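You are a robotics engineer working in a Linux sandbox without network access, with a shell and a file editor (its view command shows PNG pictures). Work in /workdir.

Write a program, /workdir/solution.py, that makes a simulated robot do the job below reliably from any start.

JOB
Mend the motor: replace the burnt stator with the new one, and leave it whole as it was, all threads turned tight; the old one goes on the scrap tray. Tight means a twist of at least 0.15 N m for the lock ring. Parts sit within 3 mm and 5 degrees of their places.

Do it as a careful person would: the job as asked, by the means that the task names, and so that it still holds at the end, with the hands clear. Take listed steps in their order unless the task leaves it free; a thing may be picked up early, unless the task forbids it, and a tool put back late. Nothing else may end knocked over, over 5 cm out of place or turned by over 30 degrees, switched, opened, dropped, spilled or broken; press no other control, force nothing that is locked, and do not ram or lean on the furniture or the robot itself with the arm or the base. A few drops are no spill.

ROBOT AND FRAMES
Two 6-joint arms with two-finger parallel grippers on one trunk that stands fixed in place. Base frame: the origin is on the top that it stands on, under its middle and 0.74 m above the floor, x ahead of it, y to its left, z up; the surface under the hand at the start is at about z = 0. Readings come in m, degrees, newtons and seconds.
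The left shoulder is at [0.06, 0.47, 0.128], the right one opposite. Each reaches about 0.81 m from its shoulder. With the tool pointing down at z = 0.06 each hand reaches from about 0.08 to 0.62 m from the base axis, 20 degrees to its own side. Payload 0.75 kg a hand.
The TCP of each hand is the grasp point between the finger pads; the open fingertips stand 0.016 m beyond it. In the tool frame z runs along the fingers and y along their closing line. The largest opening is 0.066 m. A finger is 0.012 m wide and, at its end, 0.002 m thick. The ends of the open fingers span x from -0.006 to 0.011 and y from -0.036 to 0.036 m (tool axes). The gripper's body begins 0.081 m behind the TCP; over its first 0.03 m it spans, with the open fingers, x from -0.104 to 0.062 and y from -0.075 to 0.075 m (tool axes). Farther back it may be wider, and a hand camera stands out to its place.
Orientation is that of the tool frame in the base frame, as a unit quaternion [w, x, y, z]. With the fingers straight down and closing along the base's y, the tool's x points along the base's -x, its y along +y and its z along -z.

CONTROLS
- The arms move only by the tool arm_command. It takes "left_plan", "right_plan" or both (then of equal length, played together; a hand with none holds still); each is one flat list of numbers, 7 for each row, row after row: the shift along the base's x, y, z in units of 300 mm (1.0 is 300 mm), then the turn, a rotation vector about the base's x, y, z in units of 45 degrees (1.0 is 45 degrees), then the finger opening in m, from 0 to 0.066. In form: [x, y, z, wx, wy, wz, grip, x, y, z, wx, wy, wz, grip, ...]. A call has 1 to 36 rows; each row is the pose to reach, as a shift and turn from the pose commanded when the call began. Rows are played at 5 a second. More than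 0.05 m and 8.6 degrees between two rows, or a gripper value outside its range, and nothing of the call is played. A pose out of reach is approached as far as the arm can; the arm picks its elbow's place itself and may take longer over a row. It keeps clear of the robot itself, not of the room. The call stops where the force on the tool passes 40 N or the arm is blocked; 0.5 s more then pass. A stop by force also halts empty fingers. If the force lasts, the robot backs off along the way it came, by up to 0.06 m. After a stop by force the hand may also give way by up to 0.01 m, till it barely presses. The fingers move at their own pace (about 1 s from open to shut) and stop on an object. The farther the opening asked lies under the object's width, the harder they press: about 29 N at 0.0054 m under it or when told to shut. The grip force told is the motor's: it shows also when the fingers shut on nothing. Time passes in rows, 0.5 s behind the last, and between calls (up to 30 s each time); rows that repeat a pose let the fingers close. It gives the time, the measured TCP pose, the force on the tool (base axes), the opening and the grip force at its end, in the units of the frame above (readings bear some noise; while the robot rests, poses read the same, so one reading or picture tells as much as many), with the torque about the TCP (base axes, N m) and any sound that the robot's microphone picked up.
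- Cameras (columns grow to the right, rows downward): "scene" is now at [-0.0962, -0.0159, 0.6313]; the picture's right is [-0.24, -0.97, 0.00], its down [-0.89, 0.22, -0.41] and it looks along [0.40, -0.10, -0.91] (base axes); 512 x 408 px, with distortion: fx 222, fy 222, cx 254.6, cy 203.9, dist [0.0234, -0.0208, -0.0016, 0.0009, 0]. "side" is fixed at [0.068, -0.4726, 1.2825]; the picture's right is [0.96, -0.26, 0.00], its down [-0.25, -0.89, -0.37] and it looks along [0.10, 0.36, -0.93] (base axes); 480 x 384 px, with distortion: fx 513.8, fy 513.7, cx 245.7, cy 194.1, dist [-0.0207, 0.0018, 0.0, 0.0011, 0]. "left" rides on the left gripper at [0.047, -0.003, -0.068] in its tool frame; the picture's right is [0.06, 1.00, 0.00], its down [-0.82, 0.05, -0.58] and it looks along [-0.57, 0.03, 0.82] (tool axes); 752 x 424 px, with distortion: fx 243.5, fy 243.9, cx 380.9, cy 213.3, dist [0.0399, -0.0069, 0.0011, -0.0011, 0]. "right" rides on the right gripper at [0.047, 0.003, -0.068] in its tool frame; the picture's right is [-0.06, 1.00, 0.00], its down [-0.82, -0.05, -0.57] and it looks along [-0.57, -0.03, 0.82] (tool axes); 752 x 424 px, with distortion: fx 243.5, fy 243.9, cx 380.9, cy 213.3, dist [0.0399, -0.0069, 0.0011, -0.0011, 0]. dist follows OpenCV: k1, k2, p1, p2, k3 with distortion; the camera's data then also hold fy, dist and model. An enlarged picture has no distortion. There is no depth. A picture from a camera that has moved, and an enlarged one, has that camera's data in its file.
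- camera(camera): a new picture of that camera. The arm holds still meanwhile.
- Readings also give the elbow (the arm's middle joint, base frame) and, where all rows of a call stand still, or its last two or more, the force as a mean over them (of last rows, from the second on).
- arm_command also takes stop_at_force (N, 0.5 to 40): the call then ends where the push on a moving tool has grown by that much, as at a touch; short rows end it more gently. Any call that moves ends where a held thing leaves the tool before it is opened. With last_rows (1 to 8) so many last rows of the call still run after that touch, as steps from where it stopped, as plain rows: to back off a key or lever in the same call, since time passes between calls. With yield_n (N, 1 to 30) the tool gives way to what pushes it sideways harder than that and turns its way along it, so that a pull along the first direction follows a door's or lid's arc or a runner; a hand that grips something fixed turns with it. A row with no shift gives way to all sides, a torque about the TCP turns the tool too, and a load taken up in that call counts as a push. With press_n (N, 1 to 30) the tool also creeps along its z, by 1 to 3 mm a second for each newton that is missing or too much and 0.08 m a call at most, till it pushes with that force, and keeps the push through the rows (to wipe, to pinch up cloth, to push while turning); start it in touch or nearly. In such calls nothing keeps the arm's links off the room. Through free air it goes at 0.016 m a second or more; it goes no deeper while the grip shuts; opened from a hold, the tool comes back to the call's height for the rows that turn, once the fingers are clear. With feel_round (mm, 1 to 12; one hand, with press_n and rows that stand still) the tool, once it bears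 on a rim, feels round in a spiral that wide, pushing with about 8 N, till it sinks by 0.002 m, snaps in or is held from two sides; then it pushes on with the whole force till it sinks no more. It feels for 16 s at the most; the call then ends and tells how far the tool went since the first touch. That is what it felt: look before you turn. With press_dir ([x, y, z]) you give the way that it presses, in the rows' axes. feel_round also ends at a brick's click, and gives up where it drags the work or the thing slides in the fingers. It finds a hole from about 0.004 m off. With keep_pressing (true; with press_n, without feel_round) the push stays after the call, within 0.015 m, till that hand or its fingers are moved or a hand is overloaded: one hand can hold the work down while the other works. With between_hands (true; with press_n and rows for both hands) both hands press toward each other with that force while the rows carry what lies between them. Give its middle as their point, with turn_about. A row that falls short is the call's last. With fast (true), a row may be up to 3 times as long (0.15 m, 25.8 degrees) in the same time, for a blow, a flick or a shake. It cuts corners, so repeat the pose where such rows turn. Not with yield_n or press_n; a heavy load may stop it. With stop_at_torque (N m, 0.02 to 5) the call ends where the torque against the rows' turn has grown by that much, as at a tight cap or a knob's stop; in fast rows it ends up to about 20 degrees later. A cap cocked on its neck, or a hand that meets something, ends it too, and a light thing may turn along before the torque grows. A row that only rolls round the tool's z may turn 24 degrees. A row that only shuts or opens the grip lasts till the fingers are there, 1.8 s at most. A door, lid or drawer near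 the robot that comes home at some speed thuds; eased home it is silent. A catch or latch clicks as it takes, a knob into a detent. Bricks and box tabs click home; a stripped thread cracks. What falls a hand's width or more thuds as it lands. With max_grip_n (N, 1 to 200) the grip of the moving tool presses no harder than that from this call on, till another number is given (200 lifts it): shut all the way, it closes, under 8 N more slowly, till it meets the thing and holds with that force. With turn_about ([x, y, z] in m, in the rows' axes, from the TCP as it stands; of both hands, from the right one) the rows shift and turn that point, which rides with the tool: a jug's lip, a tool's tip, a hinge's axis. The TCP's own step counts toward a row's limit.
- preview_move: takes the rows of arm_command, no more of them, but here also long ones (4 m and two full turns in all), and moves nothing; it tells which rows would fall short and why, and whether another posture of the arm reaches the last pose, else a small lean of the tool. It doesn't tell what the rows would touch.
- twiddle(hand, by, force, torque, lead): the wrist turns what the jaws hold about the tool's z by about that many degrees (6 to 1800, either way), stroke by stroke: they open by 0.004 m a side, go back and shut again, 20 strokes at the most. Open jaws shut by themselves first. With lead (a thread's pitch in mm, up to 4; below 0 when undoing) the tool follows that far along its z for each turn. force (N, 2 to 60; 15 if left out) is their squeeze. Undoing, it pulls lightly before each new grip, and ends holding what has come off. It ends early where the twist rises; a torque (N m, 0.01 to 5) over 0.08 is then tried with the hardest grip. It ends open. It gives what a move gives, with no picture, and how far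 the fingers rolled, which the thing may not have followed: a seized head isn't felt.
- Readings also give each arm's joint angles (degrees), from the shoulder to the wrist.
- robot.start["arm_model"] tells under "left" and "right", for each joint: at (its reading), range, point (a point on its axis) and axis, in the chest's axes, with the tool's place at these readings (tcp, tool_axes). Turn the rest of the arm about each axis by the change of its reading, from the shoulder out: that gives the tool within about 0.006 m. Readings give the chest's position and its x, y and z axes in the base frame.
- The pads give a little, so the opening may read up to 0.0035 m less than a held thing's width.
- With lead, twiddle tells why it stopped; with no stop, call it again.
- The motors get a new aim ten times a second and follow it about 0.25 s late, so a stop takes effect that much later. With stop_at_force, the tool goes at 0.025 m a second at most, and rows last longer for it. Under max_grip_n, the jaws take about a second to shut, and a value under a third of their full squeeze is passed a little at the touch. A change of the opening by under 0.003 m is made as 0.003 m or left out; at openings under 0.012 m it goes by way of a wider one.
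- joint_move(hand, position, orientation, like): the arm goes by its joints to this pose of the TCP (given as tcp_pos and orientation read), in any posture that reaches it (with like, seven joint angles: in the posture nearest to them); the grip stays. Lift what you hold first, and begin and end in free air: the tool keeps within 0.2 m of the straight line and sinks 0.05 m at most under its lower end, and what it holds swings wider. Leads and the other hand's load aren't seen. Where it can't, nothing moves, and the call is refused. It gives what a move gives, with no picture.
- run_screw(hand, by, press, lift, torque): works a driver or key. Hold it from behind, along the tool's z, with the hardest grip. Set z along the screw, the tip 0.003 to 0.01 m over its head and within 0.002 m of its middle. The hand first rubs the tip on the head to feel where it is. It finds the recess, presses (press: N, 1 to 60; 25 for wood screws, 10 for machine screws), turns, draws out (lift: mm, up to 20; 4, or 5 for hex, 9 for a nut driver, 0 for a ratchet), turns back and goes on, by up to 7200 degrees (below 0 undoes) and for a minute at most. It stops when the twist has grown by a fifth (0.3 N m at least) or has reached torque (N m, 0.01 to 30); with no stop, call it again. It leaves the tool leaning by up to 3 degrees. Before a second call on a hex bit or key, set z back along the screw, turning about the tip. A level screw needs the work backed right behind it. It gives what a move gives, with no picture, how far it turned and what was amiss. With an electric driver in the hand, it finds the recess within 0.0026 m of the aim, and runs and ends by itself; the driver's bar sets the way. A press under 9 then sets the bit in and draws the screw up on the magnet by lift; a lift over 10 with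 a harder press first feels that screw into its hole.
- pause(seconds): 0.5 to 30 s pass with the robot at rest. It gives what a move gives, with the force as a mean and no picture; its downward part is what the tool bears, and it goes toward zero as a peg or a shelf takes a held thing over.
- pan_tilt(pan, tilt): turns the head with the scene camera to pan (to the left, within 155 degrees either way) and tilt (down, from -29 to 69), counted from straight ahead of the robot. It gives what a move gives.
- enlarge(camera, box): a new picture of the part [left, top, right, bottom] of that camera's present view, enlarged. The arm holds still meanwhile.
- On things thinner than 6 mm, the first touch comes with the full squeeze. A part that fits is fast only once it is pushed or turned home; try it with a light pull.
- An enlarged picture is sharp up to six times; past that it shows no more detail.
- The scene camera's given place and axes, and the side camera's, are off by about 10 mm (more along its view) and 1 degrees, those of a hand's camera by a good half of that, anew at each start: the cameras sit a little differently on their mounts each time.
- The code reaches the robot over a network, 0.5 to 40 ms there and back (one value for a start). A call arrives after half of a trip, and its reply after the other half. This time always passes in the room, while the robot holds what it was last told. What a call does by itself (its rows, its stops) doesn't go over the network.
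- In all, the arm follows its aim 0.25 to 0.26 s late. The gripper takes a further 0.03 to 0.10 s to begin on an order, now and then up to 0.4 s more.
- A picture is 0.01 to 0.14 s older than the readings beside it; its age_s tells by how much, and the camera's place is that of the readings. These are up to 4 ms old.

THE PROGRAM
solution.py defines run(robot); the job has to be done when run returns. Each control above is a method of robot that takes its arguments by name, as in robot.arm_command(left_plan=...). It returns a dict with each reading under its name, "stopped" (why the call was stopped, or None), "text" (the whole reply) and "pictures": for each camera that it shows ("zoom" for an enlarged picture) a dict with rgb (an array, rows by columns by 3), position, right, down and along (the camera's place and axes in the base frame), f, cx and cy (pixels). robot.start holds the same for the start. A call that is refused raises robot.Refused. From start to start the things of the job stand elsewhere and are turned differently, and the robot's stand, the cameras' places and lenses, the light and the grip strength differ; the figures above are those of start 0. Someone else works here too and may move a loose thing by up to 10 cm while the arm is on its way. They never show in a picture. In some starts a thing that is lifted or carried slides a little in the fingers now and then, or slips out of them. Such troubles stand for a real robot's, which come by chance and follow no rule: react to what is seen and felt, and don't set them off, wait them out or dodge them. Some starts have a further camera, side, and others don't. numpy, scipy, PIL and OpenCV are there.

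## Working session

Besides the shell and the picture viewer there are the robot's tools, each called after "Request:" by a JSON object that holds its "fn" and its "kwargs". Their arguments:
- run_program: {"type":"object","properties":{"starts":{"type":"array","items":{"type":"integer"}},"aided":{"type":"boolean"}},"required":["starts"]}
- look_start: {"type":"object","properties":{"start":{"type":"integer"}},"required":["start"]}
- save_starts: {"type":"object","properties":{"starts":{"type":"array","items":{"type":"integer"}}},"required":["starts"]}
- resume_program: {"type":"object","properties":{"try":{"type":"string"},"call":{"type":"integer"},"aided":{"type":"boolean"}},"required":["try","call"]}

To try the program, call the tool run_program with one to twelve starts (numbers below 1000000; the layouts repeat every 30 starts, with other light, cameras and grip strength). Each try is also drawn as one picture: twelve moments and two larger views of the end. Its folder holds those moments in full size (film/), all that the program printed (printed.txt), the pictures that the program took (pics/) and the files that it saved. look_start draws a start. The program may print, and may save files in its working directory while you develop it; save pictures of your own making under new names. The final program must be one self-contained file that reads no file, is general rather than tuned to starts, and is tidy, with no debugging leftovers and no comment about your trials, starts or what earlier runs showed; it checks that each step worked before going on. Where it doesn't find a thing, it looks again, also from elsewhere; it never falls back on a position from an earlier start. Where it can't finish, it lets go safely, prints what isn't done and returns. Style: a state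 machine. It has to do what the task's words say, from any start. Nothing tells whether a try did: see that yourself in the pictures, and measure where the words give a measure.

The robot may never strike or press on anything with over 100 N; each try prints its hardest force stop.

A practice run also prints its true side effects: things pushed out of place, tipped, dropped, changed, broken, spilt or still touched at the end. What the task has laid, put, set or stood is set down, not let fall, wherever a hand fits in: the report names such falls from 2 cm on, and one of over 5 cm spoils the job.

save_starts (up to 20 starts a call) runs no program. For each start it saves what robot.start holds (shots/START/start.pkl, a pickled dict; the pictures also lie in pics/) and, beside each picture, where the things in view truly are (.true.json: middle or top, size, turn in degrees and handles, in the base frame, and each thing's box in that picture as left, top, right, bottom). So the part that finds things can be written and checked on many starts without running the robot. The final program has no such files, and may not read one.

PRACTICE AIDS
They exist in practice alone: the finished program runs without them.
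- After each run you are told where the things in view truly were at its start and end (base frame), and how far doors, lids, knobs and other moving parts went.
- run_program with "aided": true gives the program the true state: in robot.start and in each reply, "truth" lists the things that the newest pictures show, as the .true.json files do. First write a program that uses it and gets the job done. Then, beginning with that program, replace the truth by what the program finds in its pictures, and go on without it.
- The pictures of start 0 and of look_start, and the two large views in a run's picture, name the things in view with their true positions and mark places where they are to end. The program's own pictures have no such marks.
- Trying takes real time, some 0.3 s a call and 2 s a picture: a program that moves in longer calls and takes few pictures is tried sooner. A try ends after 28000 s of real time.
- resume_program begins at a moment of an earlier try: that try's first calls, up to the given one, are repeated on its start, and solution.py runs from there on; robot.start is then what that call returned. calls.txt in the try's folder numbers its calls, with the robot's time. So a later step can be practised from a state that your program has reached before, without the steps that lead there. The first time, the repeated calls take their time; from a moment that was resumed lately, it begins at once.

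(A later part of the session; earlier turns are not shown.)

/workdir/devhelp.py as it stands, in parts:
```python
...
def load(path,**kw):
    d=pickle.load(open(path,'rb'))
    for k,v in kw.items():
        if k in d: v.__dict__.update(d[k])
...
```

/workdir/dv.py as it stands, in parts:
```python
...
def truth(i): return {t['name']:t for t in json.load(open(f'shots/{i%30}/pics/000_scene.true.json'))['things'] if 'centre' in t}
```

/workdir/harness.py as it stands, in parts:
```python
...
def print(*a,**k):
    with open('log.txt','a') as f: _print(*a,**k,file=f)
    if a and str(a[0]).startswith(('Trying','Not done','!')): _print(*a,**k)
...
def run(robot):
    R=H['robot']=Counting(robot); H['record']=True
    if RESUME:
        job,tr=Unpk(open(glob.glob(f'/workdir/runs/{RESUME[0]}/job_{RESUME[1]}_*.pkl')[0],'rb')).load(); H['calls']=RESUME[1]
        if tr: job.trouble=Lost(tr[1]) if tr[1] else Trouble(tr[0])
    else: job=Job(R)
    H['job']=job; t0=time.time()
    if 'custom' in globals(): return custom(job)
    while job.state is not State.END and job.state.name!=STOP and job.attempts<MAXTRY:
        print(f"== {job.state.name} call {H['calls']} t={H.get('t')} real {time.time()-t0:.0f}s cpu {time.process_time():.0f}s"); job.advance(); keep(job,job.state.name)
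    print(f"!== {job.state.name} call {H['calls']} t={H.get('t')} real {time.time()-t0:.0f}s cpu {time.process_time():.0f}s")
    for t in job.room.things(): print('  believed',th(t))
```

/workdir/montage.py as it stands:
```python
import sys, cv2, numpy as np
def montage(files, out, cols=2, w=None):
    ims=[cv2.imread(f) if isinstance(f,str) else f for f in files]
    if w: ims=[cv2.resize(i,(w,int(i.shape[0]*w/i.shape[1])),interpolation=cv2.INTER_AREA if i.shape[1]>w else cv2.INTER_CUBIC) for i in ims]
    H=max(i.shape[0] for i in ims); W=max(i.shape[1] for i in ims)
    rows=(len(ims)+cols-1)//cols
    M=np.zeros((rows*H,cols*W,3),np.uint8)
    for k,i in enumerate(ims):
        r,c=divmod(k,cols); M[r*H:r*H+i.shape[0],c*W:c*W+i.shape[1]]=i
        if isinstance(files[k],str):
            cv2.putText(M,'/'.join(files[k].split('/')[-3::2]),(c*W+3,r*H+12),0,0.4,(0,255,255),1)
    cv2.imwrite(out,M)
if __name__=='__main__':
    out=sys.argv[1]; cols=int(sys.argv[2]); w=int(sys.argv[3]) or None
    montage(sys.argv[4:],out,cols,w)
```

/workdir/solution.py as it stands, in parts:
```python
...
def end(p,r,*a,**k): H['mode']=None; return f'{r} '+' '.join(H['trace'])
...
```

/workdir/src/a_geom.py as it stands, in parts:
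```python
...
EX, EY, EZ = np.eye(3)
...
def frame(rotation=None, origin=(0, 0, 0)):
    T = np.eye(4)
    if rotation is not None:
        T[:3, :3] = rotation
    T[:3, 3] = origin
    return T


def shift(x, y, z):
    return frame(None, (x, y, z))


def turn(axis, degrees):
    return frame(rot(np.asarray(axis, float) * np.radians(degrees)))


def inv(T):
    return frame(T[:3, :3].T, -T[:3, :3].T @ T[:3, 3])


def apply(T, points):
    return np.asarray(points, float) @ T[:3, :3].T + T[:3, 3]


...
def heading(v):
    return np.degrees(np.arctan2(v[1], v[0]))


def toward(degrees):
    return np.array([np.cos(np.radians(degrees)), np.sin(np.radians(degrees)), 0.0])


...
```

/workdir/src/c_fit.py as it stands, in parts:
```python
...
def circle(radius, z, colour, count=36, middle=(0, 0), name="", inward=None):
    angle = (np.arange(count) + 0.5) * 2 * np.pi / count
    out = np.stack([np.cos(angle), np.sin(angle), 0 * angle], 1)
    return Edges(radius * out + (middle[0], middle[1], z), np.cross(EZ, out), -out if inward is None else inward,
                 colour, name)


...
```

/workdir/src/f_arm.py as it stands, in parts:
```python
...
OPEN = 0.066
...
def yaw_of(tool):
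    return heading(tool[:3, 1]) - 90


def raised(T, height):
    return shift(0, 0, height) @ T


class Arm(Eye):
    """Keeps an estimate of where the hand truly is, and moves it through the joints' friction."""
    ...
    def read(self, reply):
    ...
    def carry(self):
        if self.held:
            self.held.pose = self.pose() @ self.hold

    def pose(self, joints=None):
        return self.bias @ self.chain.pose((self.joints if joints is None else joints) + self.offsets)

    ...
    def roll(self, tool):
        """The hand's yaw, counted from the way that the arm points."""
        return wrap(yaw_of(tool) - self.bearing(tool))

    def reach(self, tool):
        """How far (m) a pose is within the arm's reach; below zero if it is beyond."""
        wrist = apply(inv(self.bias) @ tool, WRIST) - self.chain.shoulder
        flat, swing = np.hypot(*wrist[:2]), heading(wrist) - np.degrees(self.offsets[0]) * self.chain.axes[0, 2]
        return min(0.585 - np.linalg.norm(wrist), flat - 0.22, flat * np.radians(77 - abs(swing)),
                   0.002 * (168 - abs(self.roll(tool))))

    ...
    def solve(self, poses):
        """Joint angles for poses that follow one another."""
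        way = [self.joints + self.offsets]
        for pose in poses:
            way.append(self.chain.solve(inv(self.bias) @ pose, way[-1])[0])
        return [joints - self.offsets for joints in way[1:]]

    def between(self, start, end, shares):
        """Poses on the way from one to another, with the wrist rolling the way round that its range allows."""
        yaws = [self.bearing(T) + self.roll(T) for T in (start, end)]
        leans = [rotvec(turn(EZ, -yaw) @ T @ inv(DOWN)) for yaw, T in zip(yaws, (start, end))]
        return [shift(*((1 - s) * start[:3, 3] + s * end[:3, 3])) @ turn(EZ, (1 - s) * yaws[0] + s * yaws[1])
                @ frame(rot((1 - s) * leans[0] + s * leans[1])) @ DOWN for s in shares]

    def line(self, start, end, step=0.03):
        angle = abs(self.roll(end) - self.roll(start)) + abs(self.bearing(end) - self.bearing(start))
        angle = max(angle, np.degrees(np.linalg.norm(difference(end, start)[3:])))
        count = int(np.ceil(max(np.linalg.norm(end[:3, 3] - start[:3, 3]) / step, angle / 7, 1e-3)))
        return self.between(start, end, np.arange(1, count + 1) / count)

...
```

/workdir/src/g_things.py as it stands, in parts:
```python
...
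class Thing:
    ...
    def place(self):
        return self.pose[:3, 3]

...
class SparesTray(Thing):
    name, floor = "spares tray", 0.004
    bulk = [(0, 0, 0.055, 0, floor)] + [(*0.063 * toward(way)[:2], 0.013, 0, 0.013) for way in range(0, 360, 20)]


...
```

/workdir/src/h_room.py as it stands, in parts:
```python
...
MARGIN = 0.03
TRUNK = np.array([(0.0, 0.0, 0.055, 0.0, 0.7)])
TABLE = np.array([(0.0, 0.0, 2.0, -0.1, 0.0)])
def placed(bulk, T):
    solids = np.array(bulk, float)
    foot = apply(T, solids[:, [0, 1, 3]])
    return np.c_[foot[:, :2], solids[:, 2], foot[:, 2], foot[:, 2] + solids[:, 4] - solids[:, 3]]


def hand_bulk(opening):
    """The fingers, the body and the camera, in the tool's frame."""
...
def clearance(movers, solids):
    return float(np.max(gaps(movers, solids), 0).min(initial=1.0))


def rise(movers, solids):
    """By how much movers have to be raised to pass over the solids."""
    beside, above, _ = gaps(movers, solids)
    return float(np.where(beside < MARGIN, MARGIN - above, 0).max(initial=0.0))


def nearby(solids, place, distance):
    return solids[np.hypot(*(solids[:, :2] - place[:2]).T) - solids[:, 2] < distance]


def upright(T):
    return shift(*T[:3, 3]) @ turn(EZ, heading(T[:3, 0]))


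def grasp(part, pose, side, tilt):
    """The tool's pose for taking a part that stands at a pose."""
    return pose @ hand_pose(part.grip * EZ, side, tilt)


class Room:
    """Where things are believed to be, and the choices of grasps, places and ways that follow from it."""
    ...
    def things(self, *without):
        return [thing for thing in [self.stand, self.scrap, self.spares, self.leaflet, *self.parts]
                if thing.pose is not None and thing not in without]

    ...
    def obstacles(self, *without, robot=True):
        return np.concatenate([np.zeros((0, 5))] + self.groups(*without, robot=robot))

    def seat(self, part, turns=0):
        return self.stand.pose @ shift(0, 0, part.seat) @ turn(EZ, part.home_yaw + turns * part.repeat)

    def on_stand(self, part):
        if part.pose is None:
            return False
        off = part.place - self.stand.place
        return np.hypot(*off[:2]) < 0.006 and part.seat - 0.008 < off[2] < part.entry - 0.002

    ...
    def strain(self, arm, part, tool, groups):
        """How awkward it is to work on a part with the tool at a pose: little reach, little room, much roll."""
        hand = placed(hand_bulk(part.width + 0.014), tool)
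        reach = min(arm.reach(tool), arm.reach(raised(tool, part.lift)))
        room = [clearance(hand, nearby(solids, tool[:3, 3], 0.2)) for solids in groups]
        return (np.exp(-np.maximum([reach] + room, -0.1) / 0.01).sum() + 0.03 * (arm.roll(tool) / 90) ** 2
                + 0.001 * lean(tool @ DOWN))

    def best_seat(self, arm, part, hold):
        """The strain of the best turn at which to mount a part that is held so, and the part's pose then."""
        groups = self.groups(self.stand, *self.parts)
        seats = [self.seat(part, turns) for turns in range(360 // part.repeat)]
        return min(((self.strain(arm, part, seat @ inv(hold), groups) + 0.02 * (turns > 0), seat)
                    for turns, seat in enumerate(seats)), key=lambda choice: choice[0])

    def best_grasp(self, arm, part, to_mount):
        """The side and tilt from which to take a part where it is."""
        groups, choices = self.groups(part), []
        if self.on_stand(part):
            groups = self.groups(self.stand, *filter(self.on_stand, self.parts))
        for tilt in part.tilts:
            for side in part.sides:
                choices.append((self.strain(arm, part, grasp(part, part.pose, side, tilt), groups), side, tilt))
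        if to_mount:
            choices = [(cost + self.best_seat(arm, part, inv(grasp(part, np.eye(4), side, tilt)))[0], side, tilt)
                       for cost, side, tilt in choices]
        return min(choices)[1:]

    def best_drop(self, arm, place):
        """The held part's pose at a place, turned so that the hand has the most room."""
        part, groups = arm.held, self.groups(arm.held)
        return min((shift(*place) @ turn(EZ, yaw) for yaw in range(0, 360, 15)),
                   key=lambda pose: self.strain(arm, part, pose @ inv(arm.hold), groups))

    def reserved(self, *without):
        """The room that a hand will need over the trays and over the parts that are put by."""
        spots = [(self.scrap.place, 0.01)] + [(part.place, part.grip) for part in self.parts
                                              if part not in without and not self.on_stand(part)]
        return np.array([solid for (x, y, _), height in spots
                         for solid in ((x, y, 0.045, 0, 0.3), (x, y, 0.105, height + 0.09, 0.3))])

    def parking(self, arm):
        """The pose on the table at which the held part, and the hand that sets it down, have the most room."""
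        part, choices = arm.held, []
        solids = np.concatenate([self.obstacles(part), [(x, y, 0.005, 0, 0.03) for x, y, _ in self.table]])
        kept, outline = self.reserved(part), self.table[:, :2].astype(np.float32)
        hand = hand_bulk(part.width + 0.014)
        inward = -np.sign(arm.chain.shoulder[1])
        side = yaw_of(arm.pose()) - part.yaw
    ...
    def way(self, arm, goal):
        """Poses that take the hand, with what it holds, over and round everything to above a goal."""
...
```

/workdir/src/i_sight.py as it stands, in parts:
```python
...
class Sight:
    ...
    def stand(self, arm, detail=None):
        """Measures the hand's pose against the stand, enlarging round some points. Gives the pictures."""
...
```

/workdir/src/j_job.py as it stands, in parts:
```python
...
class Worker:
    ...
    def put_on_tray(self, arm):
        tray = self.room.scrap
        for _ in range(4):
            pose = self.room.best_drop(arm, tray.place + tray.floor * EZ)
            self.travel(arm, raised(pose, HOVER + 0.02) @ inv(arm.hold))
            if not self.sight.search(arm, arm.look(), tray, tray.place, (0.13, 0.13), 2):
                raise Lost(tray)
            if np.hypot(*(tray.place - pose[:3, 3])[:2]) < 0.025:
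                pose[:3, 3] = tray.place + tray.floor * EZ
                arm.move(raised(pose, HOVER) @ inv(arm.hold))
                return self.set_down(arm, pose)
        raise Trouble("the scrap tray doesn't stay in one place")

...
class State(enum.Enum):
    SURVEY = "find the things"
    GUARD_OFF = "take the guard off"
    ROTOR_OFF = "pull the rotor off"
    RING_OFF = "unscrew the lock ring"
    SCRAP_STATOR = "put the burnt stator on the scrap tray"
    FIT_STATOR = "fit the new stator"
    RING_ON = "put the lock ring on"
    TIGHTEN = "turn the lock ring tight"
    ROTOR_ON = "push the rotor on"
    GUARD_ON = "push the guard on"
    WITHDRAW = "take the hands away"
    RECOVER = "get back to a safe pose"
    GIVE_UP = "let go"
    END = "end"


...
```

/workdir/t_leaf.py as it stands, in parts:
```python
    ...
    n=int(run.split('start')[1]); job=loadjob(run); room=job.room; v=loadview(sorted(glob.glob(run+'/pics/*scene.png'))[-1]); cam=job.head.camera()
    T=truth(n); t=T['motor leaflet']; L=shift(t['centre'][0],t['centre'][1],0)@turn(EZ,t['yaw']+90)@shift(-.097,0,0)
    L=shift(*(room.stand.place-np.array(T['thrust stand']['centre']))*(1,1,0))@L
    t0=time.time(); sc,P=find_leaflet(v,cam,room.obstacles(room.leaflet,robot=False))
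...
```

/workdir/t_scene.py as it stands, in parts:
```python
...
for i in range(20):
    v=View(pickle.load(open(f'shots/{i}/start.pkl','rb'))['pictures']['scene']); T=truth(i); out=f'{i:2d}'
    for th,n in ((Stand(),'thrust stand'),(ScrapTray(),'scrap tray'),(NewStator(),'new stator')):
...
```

View /workdir/v/a.png

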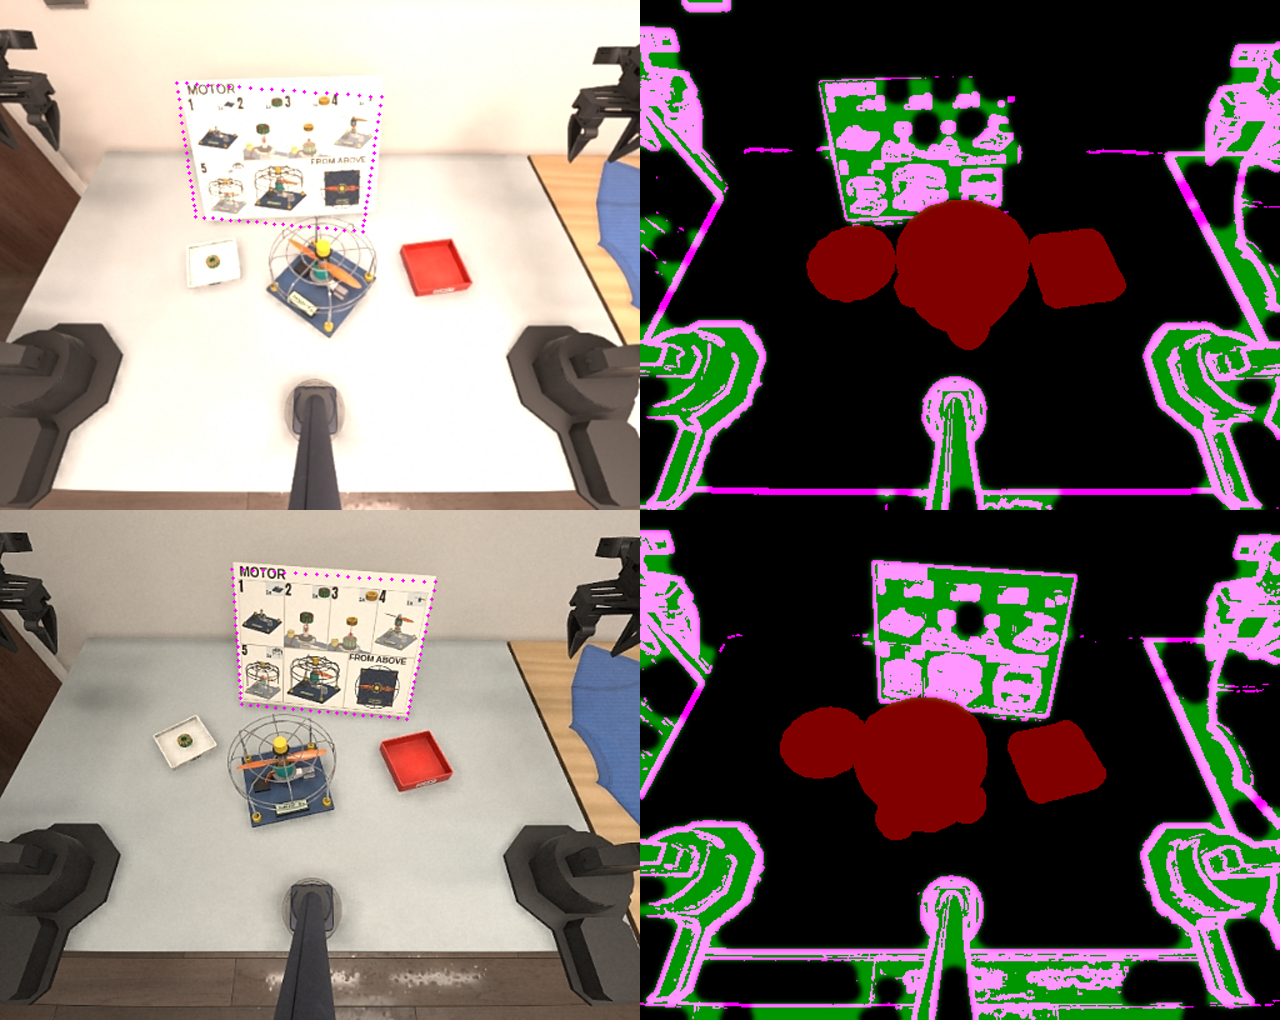

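```bash
cd /workdir && cat > t_room.py <<'E'
from dv import *
import time
class R: pass
def P(t,z=0): return shift(t['centre'][0],t['centre'][1],z)@turn(EZ,t['yaw'])
def leaf(t):
    L=P(t); out=[]
    for z in np.arange(.005,.265,.02):
        for x in np.arange(-.205,.21,.01):
            p=apply(L,[x,-.097+z*.51,0]); out.append((p[0],p[1],.005,0,z))
    return np.array(out)
def px(p): return (int((.65-p[1])*300),int((.75-p[0])*300))
def draw(im,S,col):
    for x,y,r,lo,hi in S: cv2.circle(im,px((x,y)),max(1,int(r*300)),col,1)
ims=[]
TB=np.array([(0.0,y,0) for y in np.arange(.35,-.36,-.02)]+[(x,-.575,0) for x in np.arange(.15,.75,.02)]+[(.75,y,0) for y in np.arange(-.575,.575,.02)]+[(x,.575,0) for x in np.arange(.75,.15,-.02)])
for i in [int(a) for a in sys.argv[1:]] or range(20):
    r=R(); r.start=pickle.load(open(f'shots/{i}/start.pkl','rb')); T=truth(i); t0=time.time()
    l,rr=Arm(r,'left'),Arm(r,'right'); room=Room([l.chain.shoulder,rr.chain.shoulder]); room.table=TB
    room.stand.pose=P(T['thrust stand']); room.scrap.pose=P(T['scrap tray']); room.spares.pose=P(T['spares tray']); room.new.pose=P(T['new stator'],.004)
    room.leaflet.pose=P(T['motor leaflet'])@turn(EZ,90)@shift(-.097,0,0)
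    for p in room.parts[:4]: p.pose=room.seat(p)
    LF=leaf(T['motor leaflet']); a=l if room.stand.place[1]>0 else rr
    im=np.full((260,390,3),255,np.uint8); draw(im,LF[:42],(0,0,0)); draw(im,np.r_[TRUNK,room.bases],(0,0,0)); out=f'{i:2d} {a.name[0]}'
    def put(a,T): a.joints=a.solve(a.line(a.pose(),T))[-1]; a.carry()
    for p in room.parts[:3]:
        side,tilt=room.best_grasp(a,p,False); G=grasp(p,p.pose,side,tilt); put(a,G); a.held,a.hold,a.opening=p,inv(a.pose())@p.pose,p.width
        try: pose=room.parking(a)
        except Trouble as e: out+=' NOROOM'; break
        put(a,raised(G,.02)); W=room.way(a,raised(pose@inv(a.hold),.03))
        cl=min(clearance(np.r_[placed(p.bulk,w@a.hold),placed(hand_bulk(p.width),w)],LF) for w in W)
        out+=f' | {p.name[:5]} t{tilt:2d} ro{a.roll(G):4.0f} z{max(w[2,3] for w in W)-.016:.2f} re{min(a.reach(w) for w in W)*1000:3.0f} lf{cl*1000:4.0f} rm{clearance(placed(p.bulk,pose),room.obstacles(p))*1000:3.0f}'
        cv2.polylines(im,[np.array([px(w[:3,3]) for w in W])],False,(255,0,255)); put(a,pose@inv(a.hold)); a.held=None; p.pose=pose
    for t in room.things(room.leaflet): draw(im,placed(t.bulk,t.pose),(0,0,255) if t in room.parts else (255,0,0))
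    for arm,p,m in ((rr,room.old,False),(l,room.new,True)):
        side,tilt=room.best_grasp(arm,p,m); G=grasp(p,p.pose,side,tilt); out+=f' | {p.name[:3]} t{tilt} ro{arm.roll(G):4.0f} r{arm.reach(G)*1000:3.0f}'
        if m: out+=f' r{arm.reach(raised(room.best_seat(arm,p,inv(G)@p.pose)[1]@inv(p.pose)@G,.045))*1000:3.0f}'
    print(out,f'{time.time()-t0:.0f}s'); cv2.putText(im,str(i),(5,15),0,.5,(0,0,0)); ims.append(im)
while len(ims)%4: ims.append(im*0)
cv2.imwrite('v/a.png',np.vstack([np.hstack(ims[k:k+4]) for k in range(0,len(ims),4)]))
E
python3 t_room.py
```

```text
 0 l | wire  t20 ro -18 z0.31 re  6 lf  49 rm136 | rotor t-8 ro 116 z0.16 re 40 lf 149 rm 49 | lock  t 0 ro  -0 z0.12 re 38 lf  59 rm 38 | bur t10 ro  36 r 51 | new t0 ro -44 r117 r 39 2s
 1 r | wire  t20 ro  35 z0.26 re 48 lf  46 rm 70 | rotor t 8 ro  78 z0.16 re 23 lf 140 rm 38 | lock  t 0 ro   0 z0.12 re 45 lf  52 rm 37 | bur t0 ro   0 r 62 | new t10 ro  47 r100 r 59 2s
 2 l | wire  t15 ro  37 z0.26 re 35 lf  42 rm 87 | rotor t 0 ro  78 z0.16 re 39 lf 148 rm 56 | lock  t 0 ro   3 z0.12 re 81 lf  46 rm 92 | bur t20 ro   5 r 71 | new t0 ro  -9 r133 r 84 2s
 3 l | wire  t10 ro  26 z0.43 re  3 lf  40 rm 96 | rotor t-8 ro  66 z0.34 re-44 lf  53 rm 40 | lock  t 0 ro  -6 z0.12 re 21 lf  50 rm 49 | bur t15 ro  30 r 49 | new t0 ro  -0 r 56 r 30 2s
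 4 r | wire  t10 ro -23 z0.26 re 13 lf  67 rm 79 | rotor t 0 ro -66 z0.16 re 26 lf 168 rm 33 | lock  t 0 ro -51 z0.12 re 20 lf 151 rm 62 | bur t15 ro  26 r 46 | new t0 ro -34 r134 r 28 2s
 5 r | wire  t20 ro  58 z0.31 re 18 lf  42 rm 48 | rotor t-8 ro -81 z0.16 re 43 lf 102 rm 38 | lock  t 0 ro -10 z0.12 re 37 lf  48 rm 46 | bur t10 ro  21 r 45 | new t10 ro -54 r 43 r 37 2s
 6 r | wire  t 0 ro -34 z0.27 re -6 lf  38 rm 56 | rotor t 0 ro -79 z0.31 re 10 lf  44 rm 58 | lock  t 0 ro  -4 z0.12 re 20 lf 113 rm 33 | bur t0 ro  -4 r 56 | new t20 ro -39 r101 r 34 2s
 7 l | wire  t20 ro -62 z0.35 re 22 lf  47 rm136 | rotor t-8 ro  77 z0.16 re 38 lf 147 rm 39 | lock  t 0 ro   6 z0.12 re 32 lf  51 rm 52 | bur t20 ro  43 r 57 | new t0 ro -30 r 97 r 31 2s
 8 r | wire  t20 ro  50 z0.26 re 10 lf 100 rm 31 | rotor t 0 ro  88 z0.20 re  4 lf  48 rm 53 | lock  t 0 ro  -2 z0.12 re 60 lf  69 rm 55 | bur t0 ro  -2 r 78 | new t10 ro  36 r 82 r 52 2s
 9 r | wire  t10 ro -39 z0.27 re  3 lf  45 rm 96 | rotor t 0 ro -81 z0.16 re 19 lf 114 rm 25 | lock  t 0 ro   9 z0.20 re 25 lf  39 rm129 | bur t0 ro   9 r 65 | new t15 ro -33 r 57 r 44 2s
10 l | wire  t20 ro  20 z0.26 re 40 lf  58 rm 63 | rotor t 0 ro  62 z0.16 re 25 lf 126 rm 31 | lock  t 0 ro -13 z0.12 re 42 lf  54 rm107 | bur t15 ro   4 r 72 | new t0 ro -38 r 69 r 65 2s
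11 r | wire  t20 ro  24 z0.27 re 13 lf  44 rm130 | rotor t 8 ro  69 z0.16 re 22 lf 116 rm 46 | lock  t 0 ro   6 z0.12 re 26 lf  51 rm 51 | bur t10 ro   6 r 80 | new t10 ro  35 r115 r 55 2s
12 l | wire  t10 ro   7 z0.31 re -3 lf  42 rm 96 | rotor t-8 ro  48 z0.31 re-30 lf  49 rm 50 | lock  t 0 ro   6 z0.12 re  9 lf 111 rm 32 | bur t20 ro  44 r 56 | new t0 ro -46 r 47 r 43 2s
13 r | wire  t20 ro -31 z0.26 re 31 lf  44 rm 53 | rotor t 0 ro -71 z0.16 re 28 lf 111 rm 42 | lock  t 0 ro   4 z0.12 re 22 lf  94 rm 50 | bur t0 ro  18 r 75 | new t20 ro -40 r129 r 43 2s
14 l | wire  t15 ro -16 z0.21 re 10 lf  45 rm 73 | rotor t 0 ro  31 z0.16 re 37 lf 117 rm 46 | lock  t 0 ro   1 z0.12 re 91 lf  67 rm 29 | bur t20 ro   4 r 57 | new t0 ro -67 r 90 r 95 2s
15 r | wire  t20 ro  13 z0.26 re 11 lf  52 rm 51 | rotor t 0 ro -34 z0.16 re 26 lf 134 rm 33 | lock  t 0 ro  -4 z0.12 re 70 lf  79 rm 75 | bur t0 ro  -4 r 88 | new t10 ro -64 r109 r 37 2s
16 l | wire  t15 ro   3 z0.27 re  1 lf  48 rm 65 | rotor t 0 ro  47 z0.16 re  9 lf 112 rm 21 | lock  t 0 ro   2 z0.12 re 21 lf  35 rm 90 | bur t15 ro  40 r 57 | new t0 ro -48 r 60 r 38 2s
17 r | wire  t20 ro  24 z0.21 re 34 lf  75 rm 44 | rotor t 8 ro  69 z0.16 re 36 lf  49 rm 46 | lock  t 0 ro  -9 z0.12 re 50 lf  66 rm 40 | bur t0 ro  -9 r 68 | new t15 ro   8 r 88 r 47 2s
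18 l | wire  t20 ro -27 z0.27 re 26 lf  51 rm 83 | rotor t 0 ro -67 z0.16 re 39 lf 163 rm 48 | lock  t 0 ro   7 z0.12 re 75 lf  53 rm 33 | bur t20 ro  10 r 76 | new t0 ro -72 r 98 r 78 2s
19 r | wire  t10 ro  -6 z0.31 re 14 lf  38 rm 73 | rotor t 0 ro -50 z0.16 re 35 lf 119 rm 30 | lock  t 0 ro  -5 z0.20 re  7 lf  47 rm121 | bur t0 ro  -5 r 73 | new t15 ro -56 r 77 r 38 2s
```

View /workdir/v/a.png

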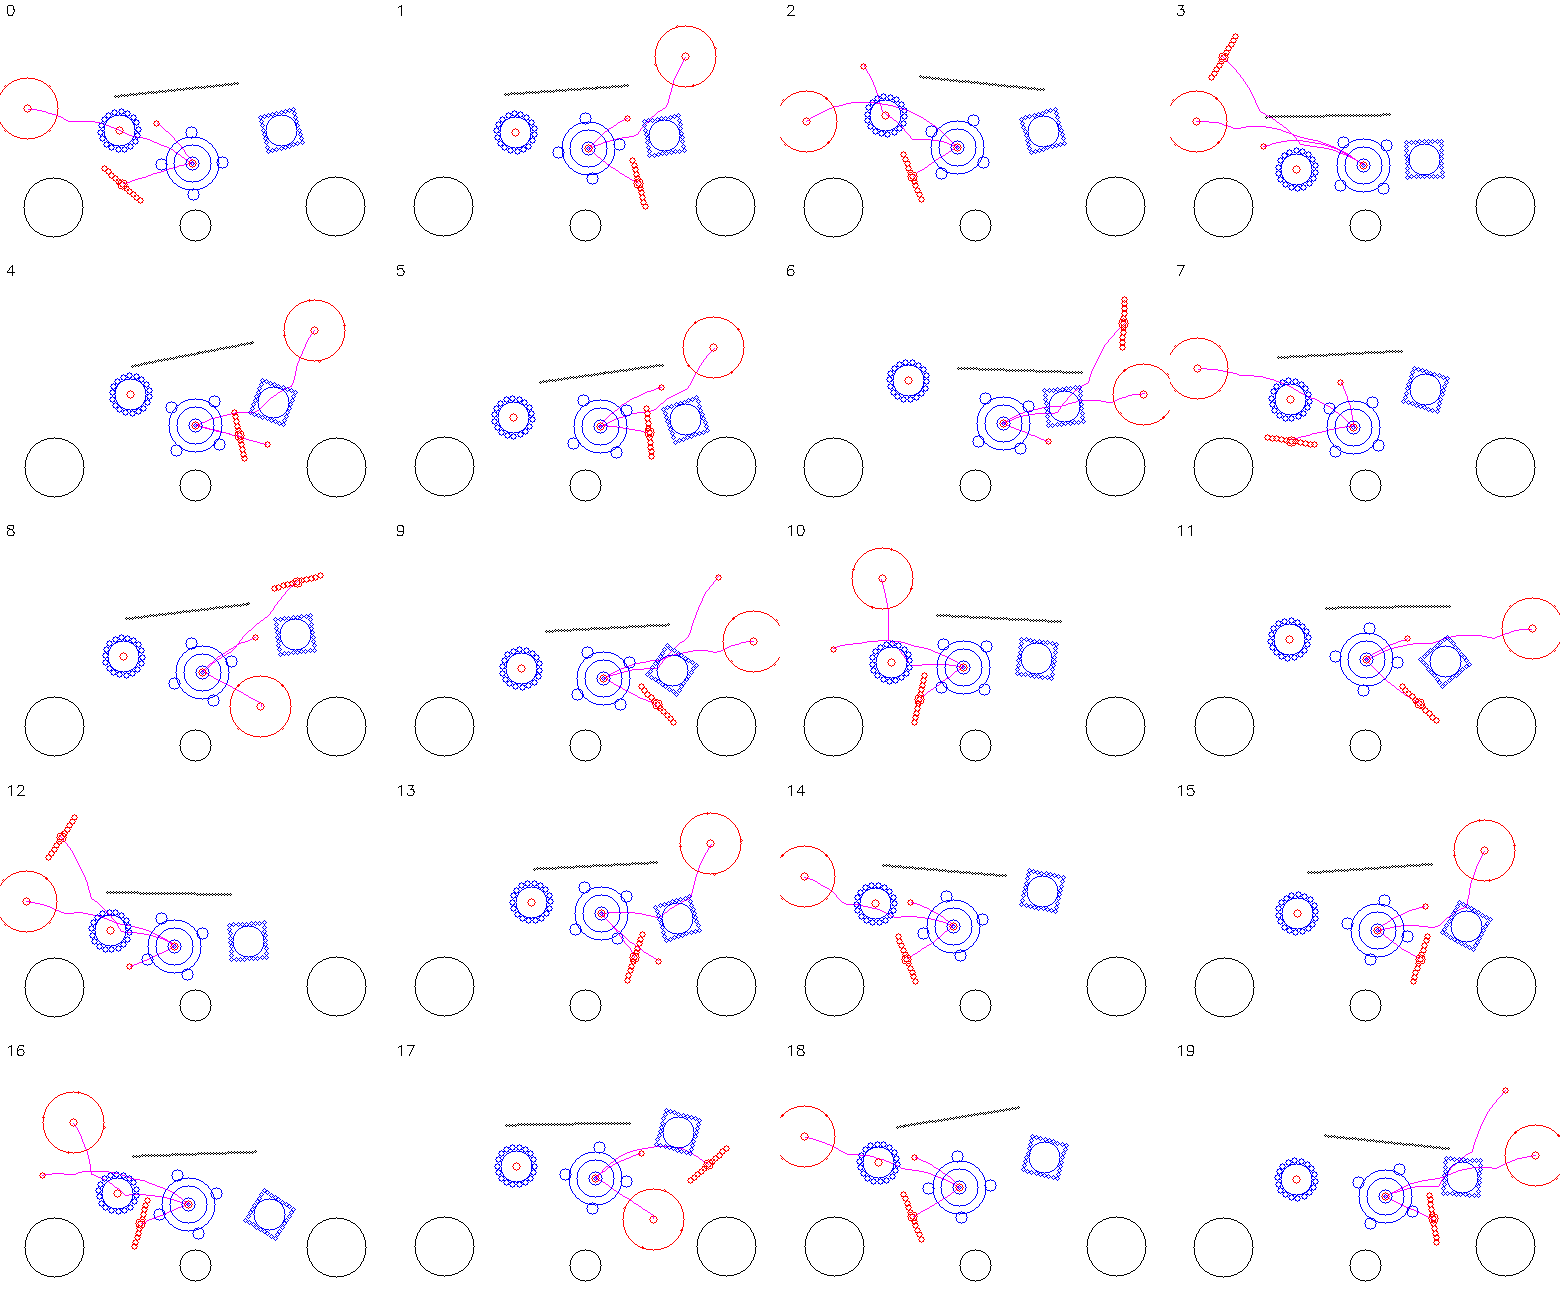

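```bash
cd /workdir && python3 - <<'E'
s=open('src/h_room.py').read()
a=s.index('    def best_seat(')
new='''    def best_seat(self, arm, part, hold):
        """The strain of the best turn at which to mount a part that is held so, and the part's pose then."""
        groups = self.groups(self.stand, *self.parts)
        seats = [self.seat(part, turns) for turns in range(360 // part.repeat)]
        return best((self.strain(arm, part, seat @ inv(hold), groups) + 0.02 * (turns > 0), seat)
                    for turns, seat in enumerate(seats))

    def best_drop(self, arm, part, hold):
        """The strain of the best turn at which to lay a part that is held so on the scrap tray, and its pose then."""
        groups = self.groups(part)
        poses = [shift(*self.scrap.place + self.scrap.floor * EZ) @ turn(EZ, yaw) for yaw in range(0, 360, 15)]
        return best((self.strain(arm, part, pose @ inv(hold), groups), pose) for pose in poses)

    def best_grasp(self, arm, part, then=None):
        """The strain, side and tilt of the best way to take a part where it is; then: what is to be done with it."""
        groups = self.groups(part)
        if self.on_stand(part):
            groups = self.groups(self.stand, *filter(self.on_stand, self.parts))
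        choices = [(self.strain(arm, part, grasp(part, part.pose, side, tilt), groups), side, tilt)
                   for tilt in part.tilts for side in part.sides]
        if then in (self.best_seat, self.best_drop):
            return best((cost + then(arm, part, inv(grasp(part, np.eye(4), side, tilt)))[0], side, tilt)
                        for cost, side, tilt in choices)
        cost, side, tilt = best(choices)
        return cost + (then(arm, part, inv(grasp(part, np.eye(4), side, tilt)))[0] if then else 0), side, tilt

    def reserved(self, *without):
        """The room that a hand will need over the trays and over the parts that are put by."""
        spots = [(self.scrap.place, 0.01)] + [(part.place, part.grip) for part in self.parts
                                              if part not in without and not self.on_stand(part)]
        return np.array([solid for (x, y, _), height in spots
                         for solid in ((x, y, 0.045, 0, 0.3), (x, y, 0.105, height + 0.09, 0.3))])

    def parking(self, arm, part, hold):
        """The strain of putting by a part that is held so at the roomiest place on the table, and its pose then."""
        solids, kept, hand = self.obstacles(part), self.reserved(part), hand_bulk(part.width + 0.014)
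        footprint = max(np.hypot(x, y) + radius for x, y, radius, low, _ in part.bulk if low == 0)
        side, choices = yaw_of(inv(hold)), []
        for way in -np.sign(arm.chain.shoulder[1]) * np.arange(-24, 76, 3):
            for radius in np.arange(0.24, 0.52, 0.02):
                place = arm.chain.shoulder * (1, 1, 0) + radius * toward(way)
                near = nearby(solids, place, 0.2)
                edge = cv2.pointPolygonTest(self.table[:, :2].astype(np.float32), place[:2].tolist(), True) - footprint
                if min(edge, clearance(placed(part.bulk[:1], shift(*place)), near)) < 0:
                    continue
                rolls = []
                for roll in (0, -30, 30, -60, 60, -90, 90):
                    pose = shift(*place) @ turn(EZ, way + roll - side)
                    tool = pose @ inv(hold)
                    room = min(edge, clearance(placed(part.bulk, pose), np.concatenate([near, kept])),
                               clearance(placed(hand, tool), near),
                               arm.reach(tool) + 0.015, arm.reach(raised(tool, 0.05)) + 0.015)
                    if room > 0.002:
                        rolls.append((2 * np.exp(-room / 0.015) + 0.0005 * abs(roll)
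                                      + 0.2 * np.linalg.norm(place - self.stand.place), pose))
                choices += sorted(rolls, key=lambda choice: choice[0])[:1]
        distinct, start = [], raised(part.pose, 0.02) @ inv(hold)
        for cost, pose in sorted(choices, key=lambda choice: choice[0]):
            if len(distinct) < 8 and all(np.linalg.norm((pose - other)[:3, 3]) > 0.05 for _, other in distinct):
                distinct.append((cost + self.way(arm, start, raised(pose, MARGIN) @ inv(hold), part, hold)[0], pose))
        return best(distinct + [(np.inf, None)])

    def way(self, arm, start, goal, part, hold):
        """The strain and the poses of a way for the hand, and a part that it may hold, over and round everything."""
        foot, hand = arm.chain.shoulder * (1, 1, 0), hand_bulk(part.width if part else OPEN)
        solids = np.concatenate([self.obstacles(part, robot=False), self.bases, TABLE])
        shares = np.linspace(0, 1, len(arm.line(start, goal, 0.02)) + 1)
        ends = [T[:3, 3] - foot for T in (start, goal)]
        radii, ways = (np.interp(shares, (0, 1), values)
                       for values in ([np.hypot(*end[:2]) for end in ends], [heading(end) for end in ends]))
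        swing = np.minimum(1, 3.5 * np.minimum(shares, 1 - shares)) * min(1, np.linalg.norm(ends[1] - ends[0]) / 0.2)
        plans = []
        for bulge in (0, -0.03, -0.06, -0.09, -0.12, -0.16, 0.03, 0.06):
            poses = [frame(T[:3, :3], foot + radius * toward(way) + T[2, 3] * EZ)
                     for T, radius, way in zip(arm.between(start, goal, shares), radii + bulge * swing, ways)]
            heights, crowding = [], 0.0
            for T in poses:
                movers = np.concatenate([placed(hand, T)] + ([placed(part.bulk, T @ hold)] if part else []))
                heights.append(T[2, 3] + rise(movers, nearby(solids, T[:3, 3], 0.22)))
                crowding = max(crowding, 0.02 - clearance(movers, TRUNK))
            heights = ndimage.maximum_filter1d(heights, 3)
            heights = np.minimum(np.maximum.accumulate(heights), np.maximum.accumulate(heights[::-1])[::-1])
            poses = [raised(T, height - T[2, 3]) for T, height in zip(poses, heights)]
            short = max(0.0, 0.005 - min(arm.reach(T) for T in poses))
            plans.append((heights.max() + heights.mean() + 0.3 * abs(bulge) + 30 * (short + crowding), poses))
        return best(plans)
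'''
s=s[:a]+new
s=s.replace('''def upright(T):''','''def best(choices):
    """Of tuples that begin with a cost, the cheapest."""
    return min(choices, key=lambda choice: choice[0])


def upright(T):''')
open('src/h_room.py','w').write(s)

s=open('t_room.py').read()
a=s.index("    for p in room.parts[:3]:"); b=s.index("    print(out,")
s=s[:a]+'''    for p in room.parts[:3]:
        (cost,side,tilt),a=min(((room.best_grasp(x,p,room.parking),x) for x in (l,rr)),key=lambda c:c[0][0]); G=grasp(p,p.pose,side,tilt); hold=inv(G)@p.pose
        pose=room.parking(a,p,hold)[1]
        if pose is None: out+=' NOROOM'; break
        W=room.way(a,raised(G,.02),raised(pose@inv(hold),.03),p,hold)[1]
        cl=min(clearance(np.r_[placed(p.bulk,w@hold),placed(hand_bulk(p.width),w)],LF) for w in W)
        out+=f' | {a.name[0]} {cost:.1f} t{tilt:2d} ro{a.roll(G):4.0f} z{max(w[2,3] for w in W)-.016:.2f} re{min(a.reach(w) for w in W)*1000:3.0f} lf{cl*1000:4.0f} rm{clearance(placed(p.bulk,pose),room.obstacles(p))*1000:3.0f}'
        cv2.polylines(im,[np.array([px(w[:3,3]) for w in W])],False,(255,0,255)); p.pose=pose
    for t in room.things(room.leaflet): draw(im,placed(t.bulk,t.pose),(0,0,255) if t in room.parts else (255,0,0))
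    cv2.polylines(im,[np.array([px(w) for w in TB])],True,(0,200,0))
    for p,then in ((room.old,room.best_drop),(room.new,room.best_seat)):
        (cost,side,tilt),arm=min(((room.best_grasp(x,p,then),x) for x in (l,rr)),key=lambda c:c[0][0]); G=grasp(p,p.pose,side,tilt)
        out+=f' | {arm.name[0]} {cost:.1f} t{tilt} ro{arm.roll(G):4.0f}'
'''+s[b:]
open('t_room.py','w').write(s)
E
python3 t_room.py
```

```text
 0 l | r 0.7 t20 ro  22 z0.23 re 52 lf  51 rm 86 | r 0.5 t 0 ro -26 z0.16 re 24 lf 164 rm 56 | l 0.4 t 0 ro  -0 z0.12 re 38 lf  51 rm136 | r 0.6 t0 ro   4 | l 0.7 t0 ro -44 8s
 1 r | r 0.7 t20 ro  35 z0.26 re 47 lf  46 rm 96 | l 0.5 t 8 ro  32 z0.16 re 29 lf  48 rm100 | r 0.4 t 0 ro   0 z0.12 re 45 lf  47 rm144 | r 0.6 t0 ro   0 | l 0.7 t10 ro  47 9s
 2 l | l 0.9 t15 ro  37 z0.27 re 56 lf  43 rm 63 | l 0.4 t 0 ro  78 z0.16 re 39 lf 148 rm 56 | l 0.4 t 0 ro   3 z0.12 re 42 lf  64 rm118 | r 0.7 t15 ro   5 | l 0.6 t0 ro -24 8s
 3 l | r 1.0 t20 ro  65 z0.27 re 31 lf  52 rm 94 | l 0.5 t-8 ro  66 z0.16 re 30 lf  41 rm 67 | l 0.6 t 0 ro  -6 z0.12 re 17 lf  38 rm 89 | r 0.7 t0 ro -48 | l 0.7 t0 ro  -0 9s
 4 r | l 1.0 t20 ro -62 z0.27 re 20 lf  41 rm 68 | r 0.5 t 0 ro -66 z0.16 re 30 lf  48 rm131 | l 0.4 t 0 ro  51 z0.12 re 30 lf 116 rm 62 | r 0.7 t0 ro -51 | l 0.7 t0 ro -49 9s
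 5 r | r 0.9 t20 ro  58 z0.27 re  4 lf  42 rm 46 | r 0.6 t-8 ro -81 z0.16 re 43 lf 102 rm 38 | l 0.7 t 0 ro 137 z0.12 re 11 lf  48 rm128 | r 1.1 t20 ro  23 | l 0.7 t10 ro -54 9s
 6 r | l 29.0 t20 ro  23 z0.27 re-13 lf  41 rm102 | r 0.6 t 0 ro -79 z0.16 re 23 lf  46 rm 74 | r 0.6 t 0 ro  -4 z0.12 re 20 lf 113 rm 33 | r 0.7 t0 ro  -4 | l 0.8 t20 ro -39 9s
 7 l | l 1.4 t20 ro -62 z0.35 re  9 lf  52 rm 29 | l 0.6 t-8 ro  77 z0.16 re 38 lf 147 rm 39 | r 0.5 t 0 ro -52 z0.12 re 17 lf  42 rm161 | r 0.7 t10 ro  40 | l 0.7 t0 ro -30 9s
 8 r | r 1.0 t20 ro  50 z0.26 re 23 lf 100 rm 35 | r 0.5 t 0 ro  88 z0.16 re 44 lf  40 rm 97 | r 0.4 t 0 ro  -2 z0.12 re 43 lf  46 rm 93 | r 0.6 t0 ro  -2 | l 0.7 t10 ro  36 9s
 9 r | r 1.2 t10 ro -39 z0.35 re 28 lf  49 rm 24 | r 0.8 t 0 ro -81 z0.16 re 19 lf 114 rm 25 | r 1.1 t 0 ro   9 z0.12 re 65 lf  47 rm 23 | r 0.7 t0 ro   9 | l 0.7 t15 ro -33 9s
10 l | l 0.6 t20 ro  20 z0.22 re 35 lf  75 rm121 | l 0.5 t 0 ro  62 z0.16 re 41 lf  61 rm 57 | l 0.4 t 0 ro -13 z0.12 re 34 lf 112 rm 46 | r 0.7 t10 ro   4 | l 0.6 t0 ro -38 9s
11 r | l 1.2 t20 ro -35 z0.27 re 28 lf  52 rm 98 | l 0.5 t 8 ro  15 z0.16 re 28 lf 116 rm 71 | r 0.4 t 0 ro   6 z0.12 re 26 lf  45 rm109 | r 0.7 t0 ro   6 | l 0.7 t10 ro  18 10s
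12 l | l 1.3 t10 ro   7 z0.35 re 15 lf  44 rm 29 | l 0.9 t-8 ro  48 z0.16 re  9 lf 103 rm 21 | l 1.1 t 0 ro   6 z0.12 re 43 lf  39 rm 14 | r 0.7 t15 ro  43 | l 0.7 t0 ro -60 9s
13 r | r 0.8 t20 ro -31 z0.27 re 42 lf  52 rm 52 | r 0.5 t 0 ro -71 z0.16 re 38 lf 111 rm 46 | r 0.4 t 0 ro   4 z0.12 re 41 lf  54 rm112 | r 0.6 t0 ro  18 | l 0.8 t20 ro -40 10s
14 l | l 1.1 t15 ro -16 z0.26 re 22 lf  97 rm 24 | l 0.5 t 0 ro  31 z0.16 re 72 lf  51 rm 94 | l 0.5 t 0 ro -44 z0.12 re 23 lf  40 rm 53 | r 0.8 t20 ro  21 | l 0.7 t0 ro -37 10s
15 r | r 0.7 t20 ro  13 z0.26 re 11 lf  52 rm 51 | r 0.5 t 0 ro -34 z0.16 re 52 lf  63 rm 37 | r 0.4 t 0 ro  -4 z0.12 re 25 lf 130 rm 70 | r 0.7 t0 ro  -4 | l 0.7 t10 ro -64 10s
16 l | l 0.9 t15 ro   3 z0.35 re 31 lf  44 rm 65 | r 0.6 t-8 ro -95 z0.16 re 19 lf  39 rm103 | r 0.5 t 0 ro -39 z0.12 re 29 lf  49 rm 53 | r 0.7 t0 ro -39 | l 0.7 t0 ro -48 11s
17 r | r 0.7 t20 ro  24 z0.21 re 34 lf  75 rm 44 | r 0.5 t 8 ro  69 z0.16 re 44 lf  51 rm102 | r 0.4 t 0 ro  -9 z0.12 re 48 lf  42 rm112 | r 0.6 t0 ro  -9 | l 0.7 t15 ro   8 11s
18 l | l 1.2 t20 ro -27 z0.26 re 27 lf 120 rm 20 | l 0.5 t 0 ro -67 z0.16 re 57 lf  46 rm 94 | l 0.4 t 0 ro -37 z0.12 re 41 lf  49 rm 90 | r 0.7 t15 ro  10 | l 0.7 t0 ro -42 10s
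19 r | r 3.9 t10 ro  -6 z0.43 re-81 lf  47 rm 25 | r 0.6 t 0 ro -50 z0.16 re 21 lf 119 rm 33 | r 0.5 t 0 ro  -5 z0.12 re 33 lf  40 rm103 | r 0.7 t0 ro  -5 | l 0.7 t15 ro -56 9s
```

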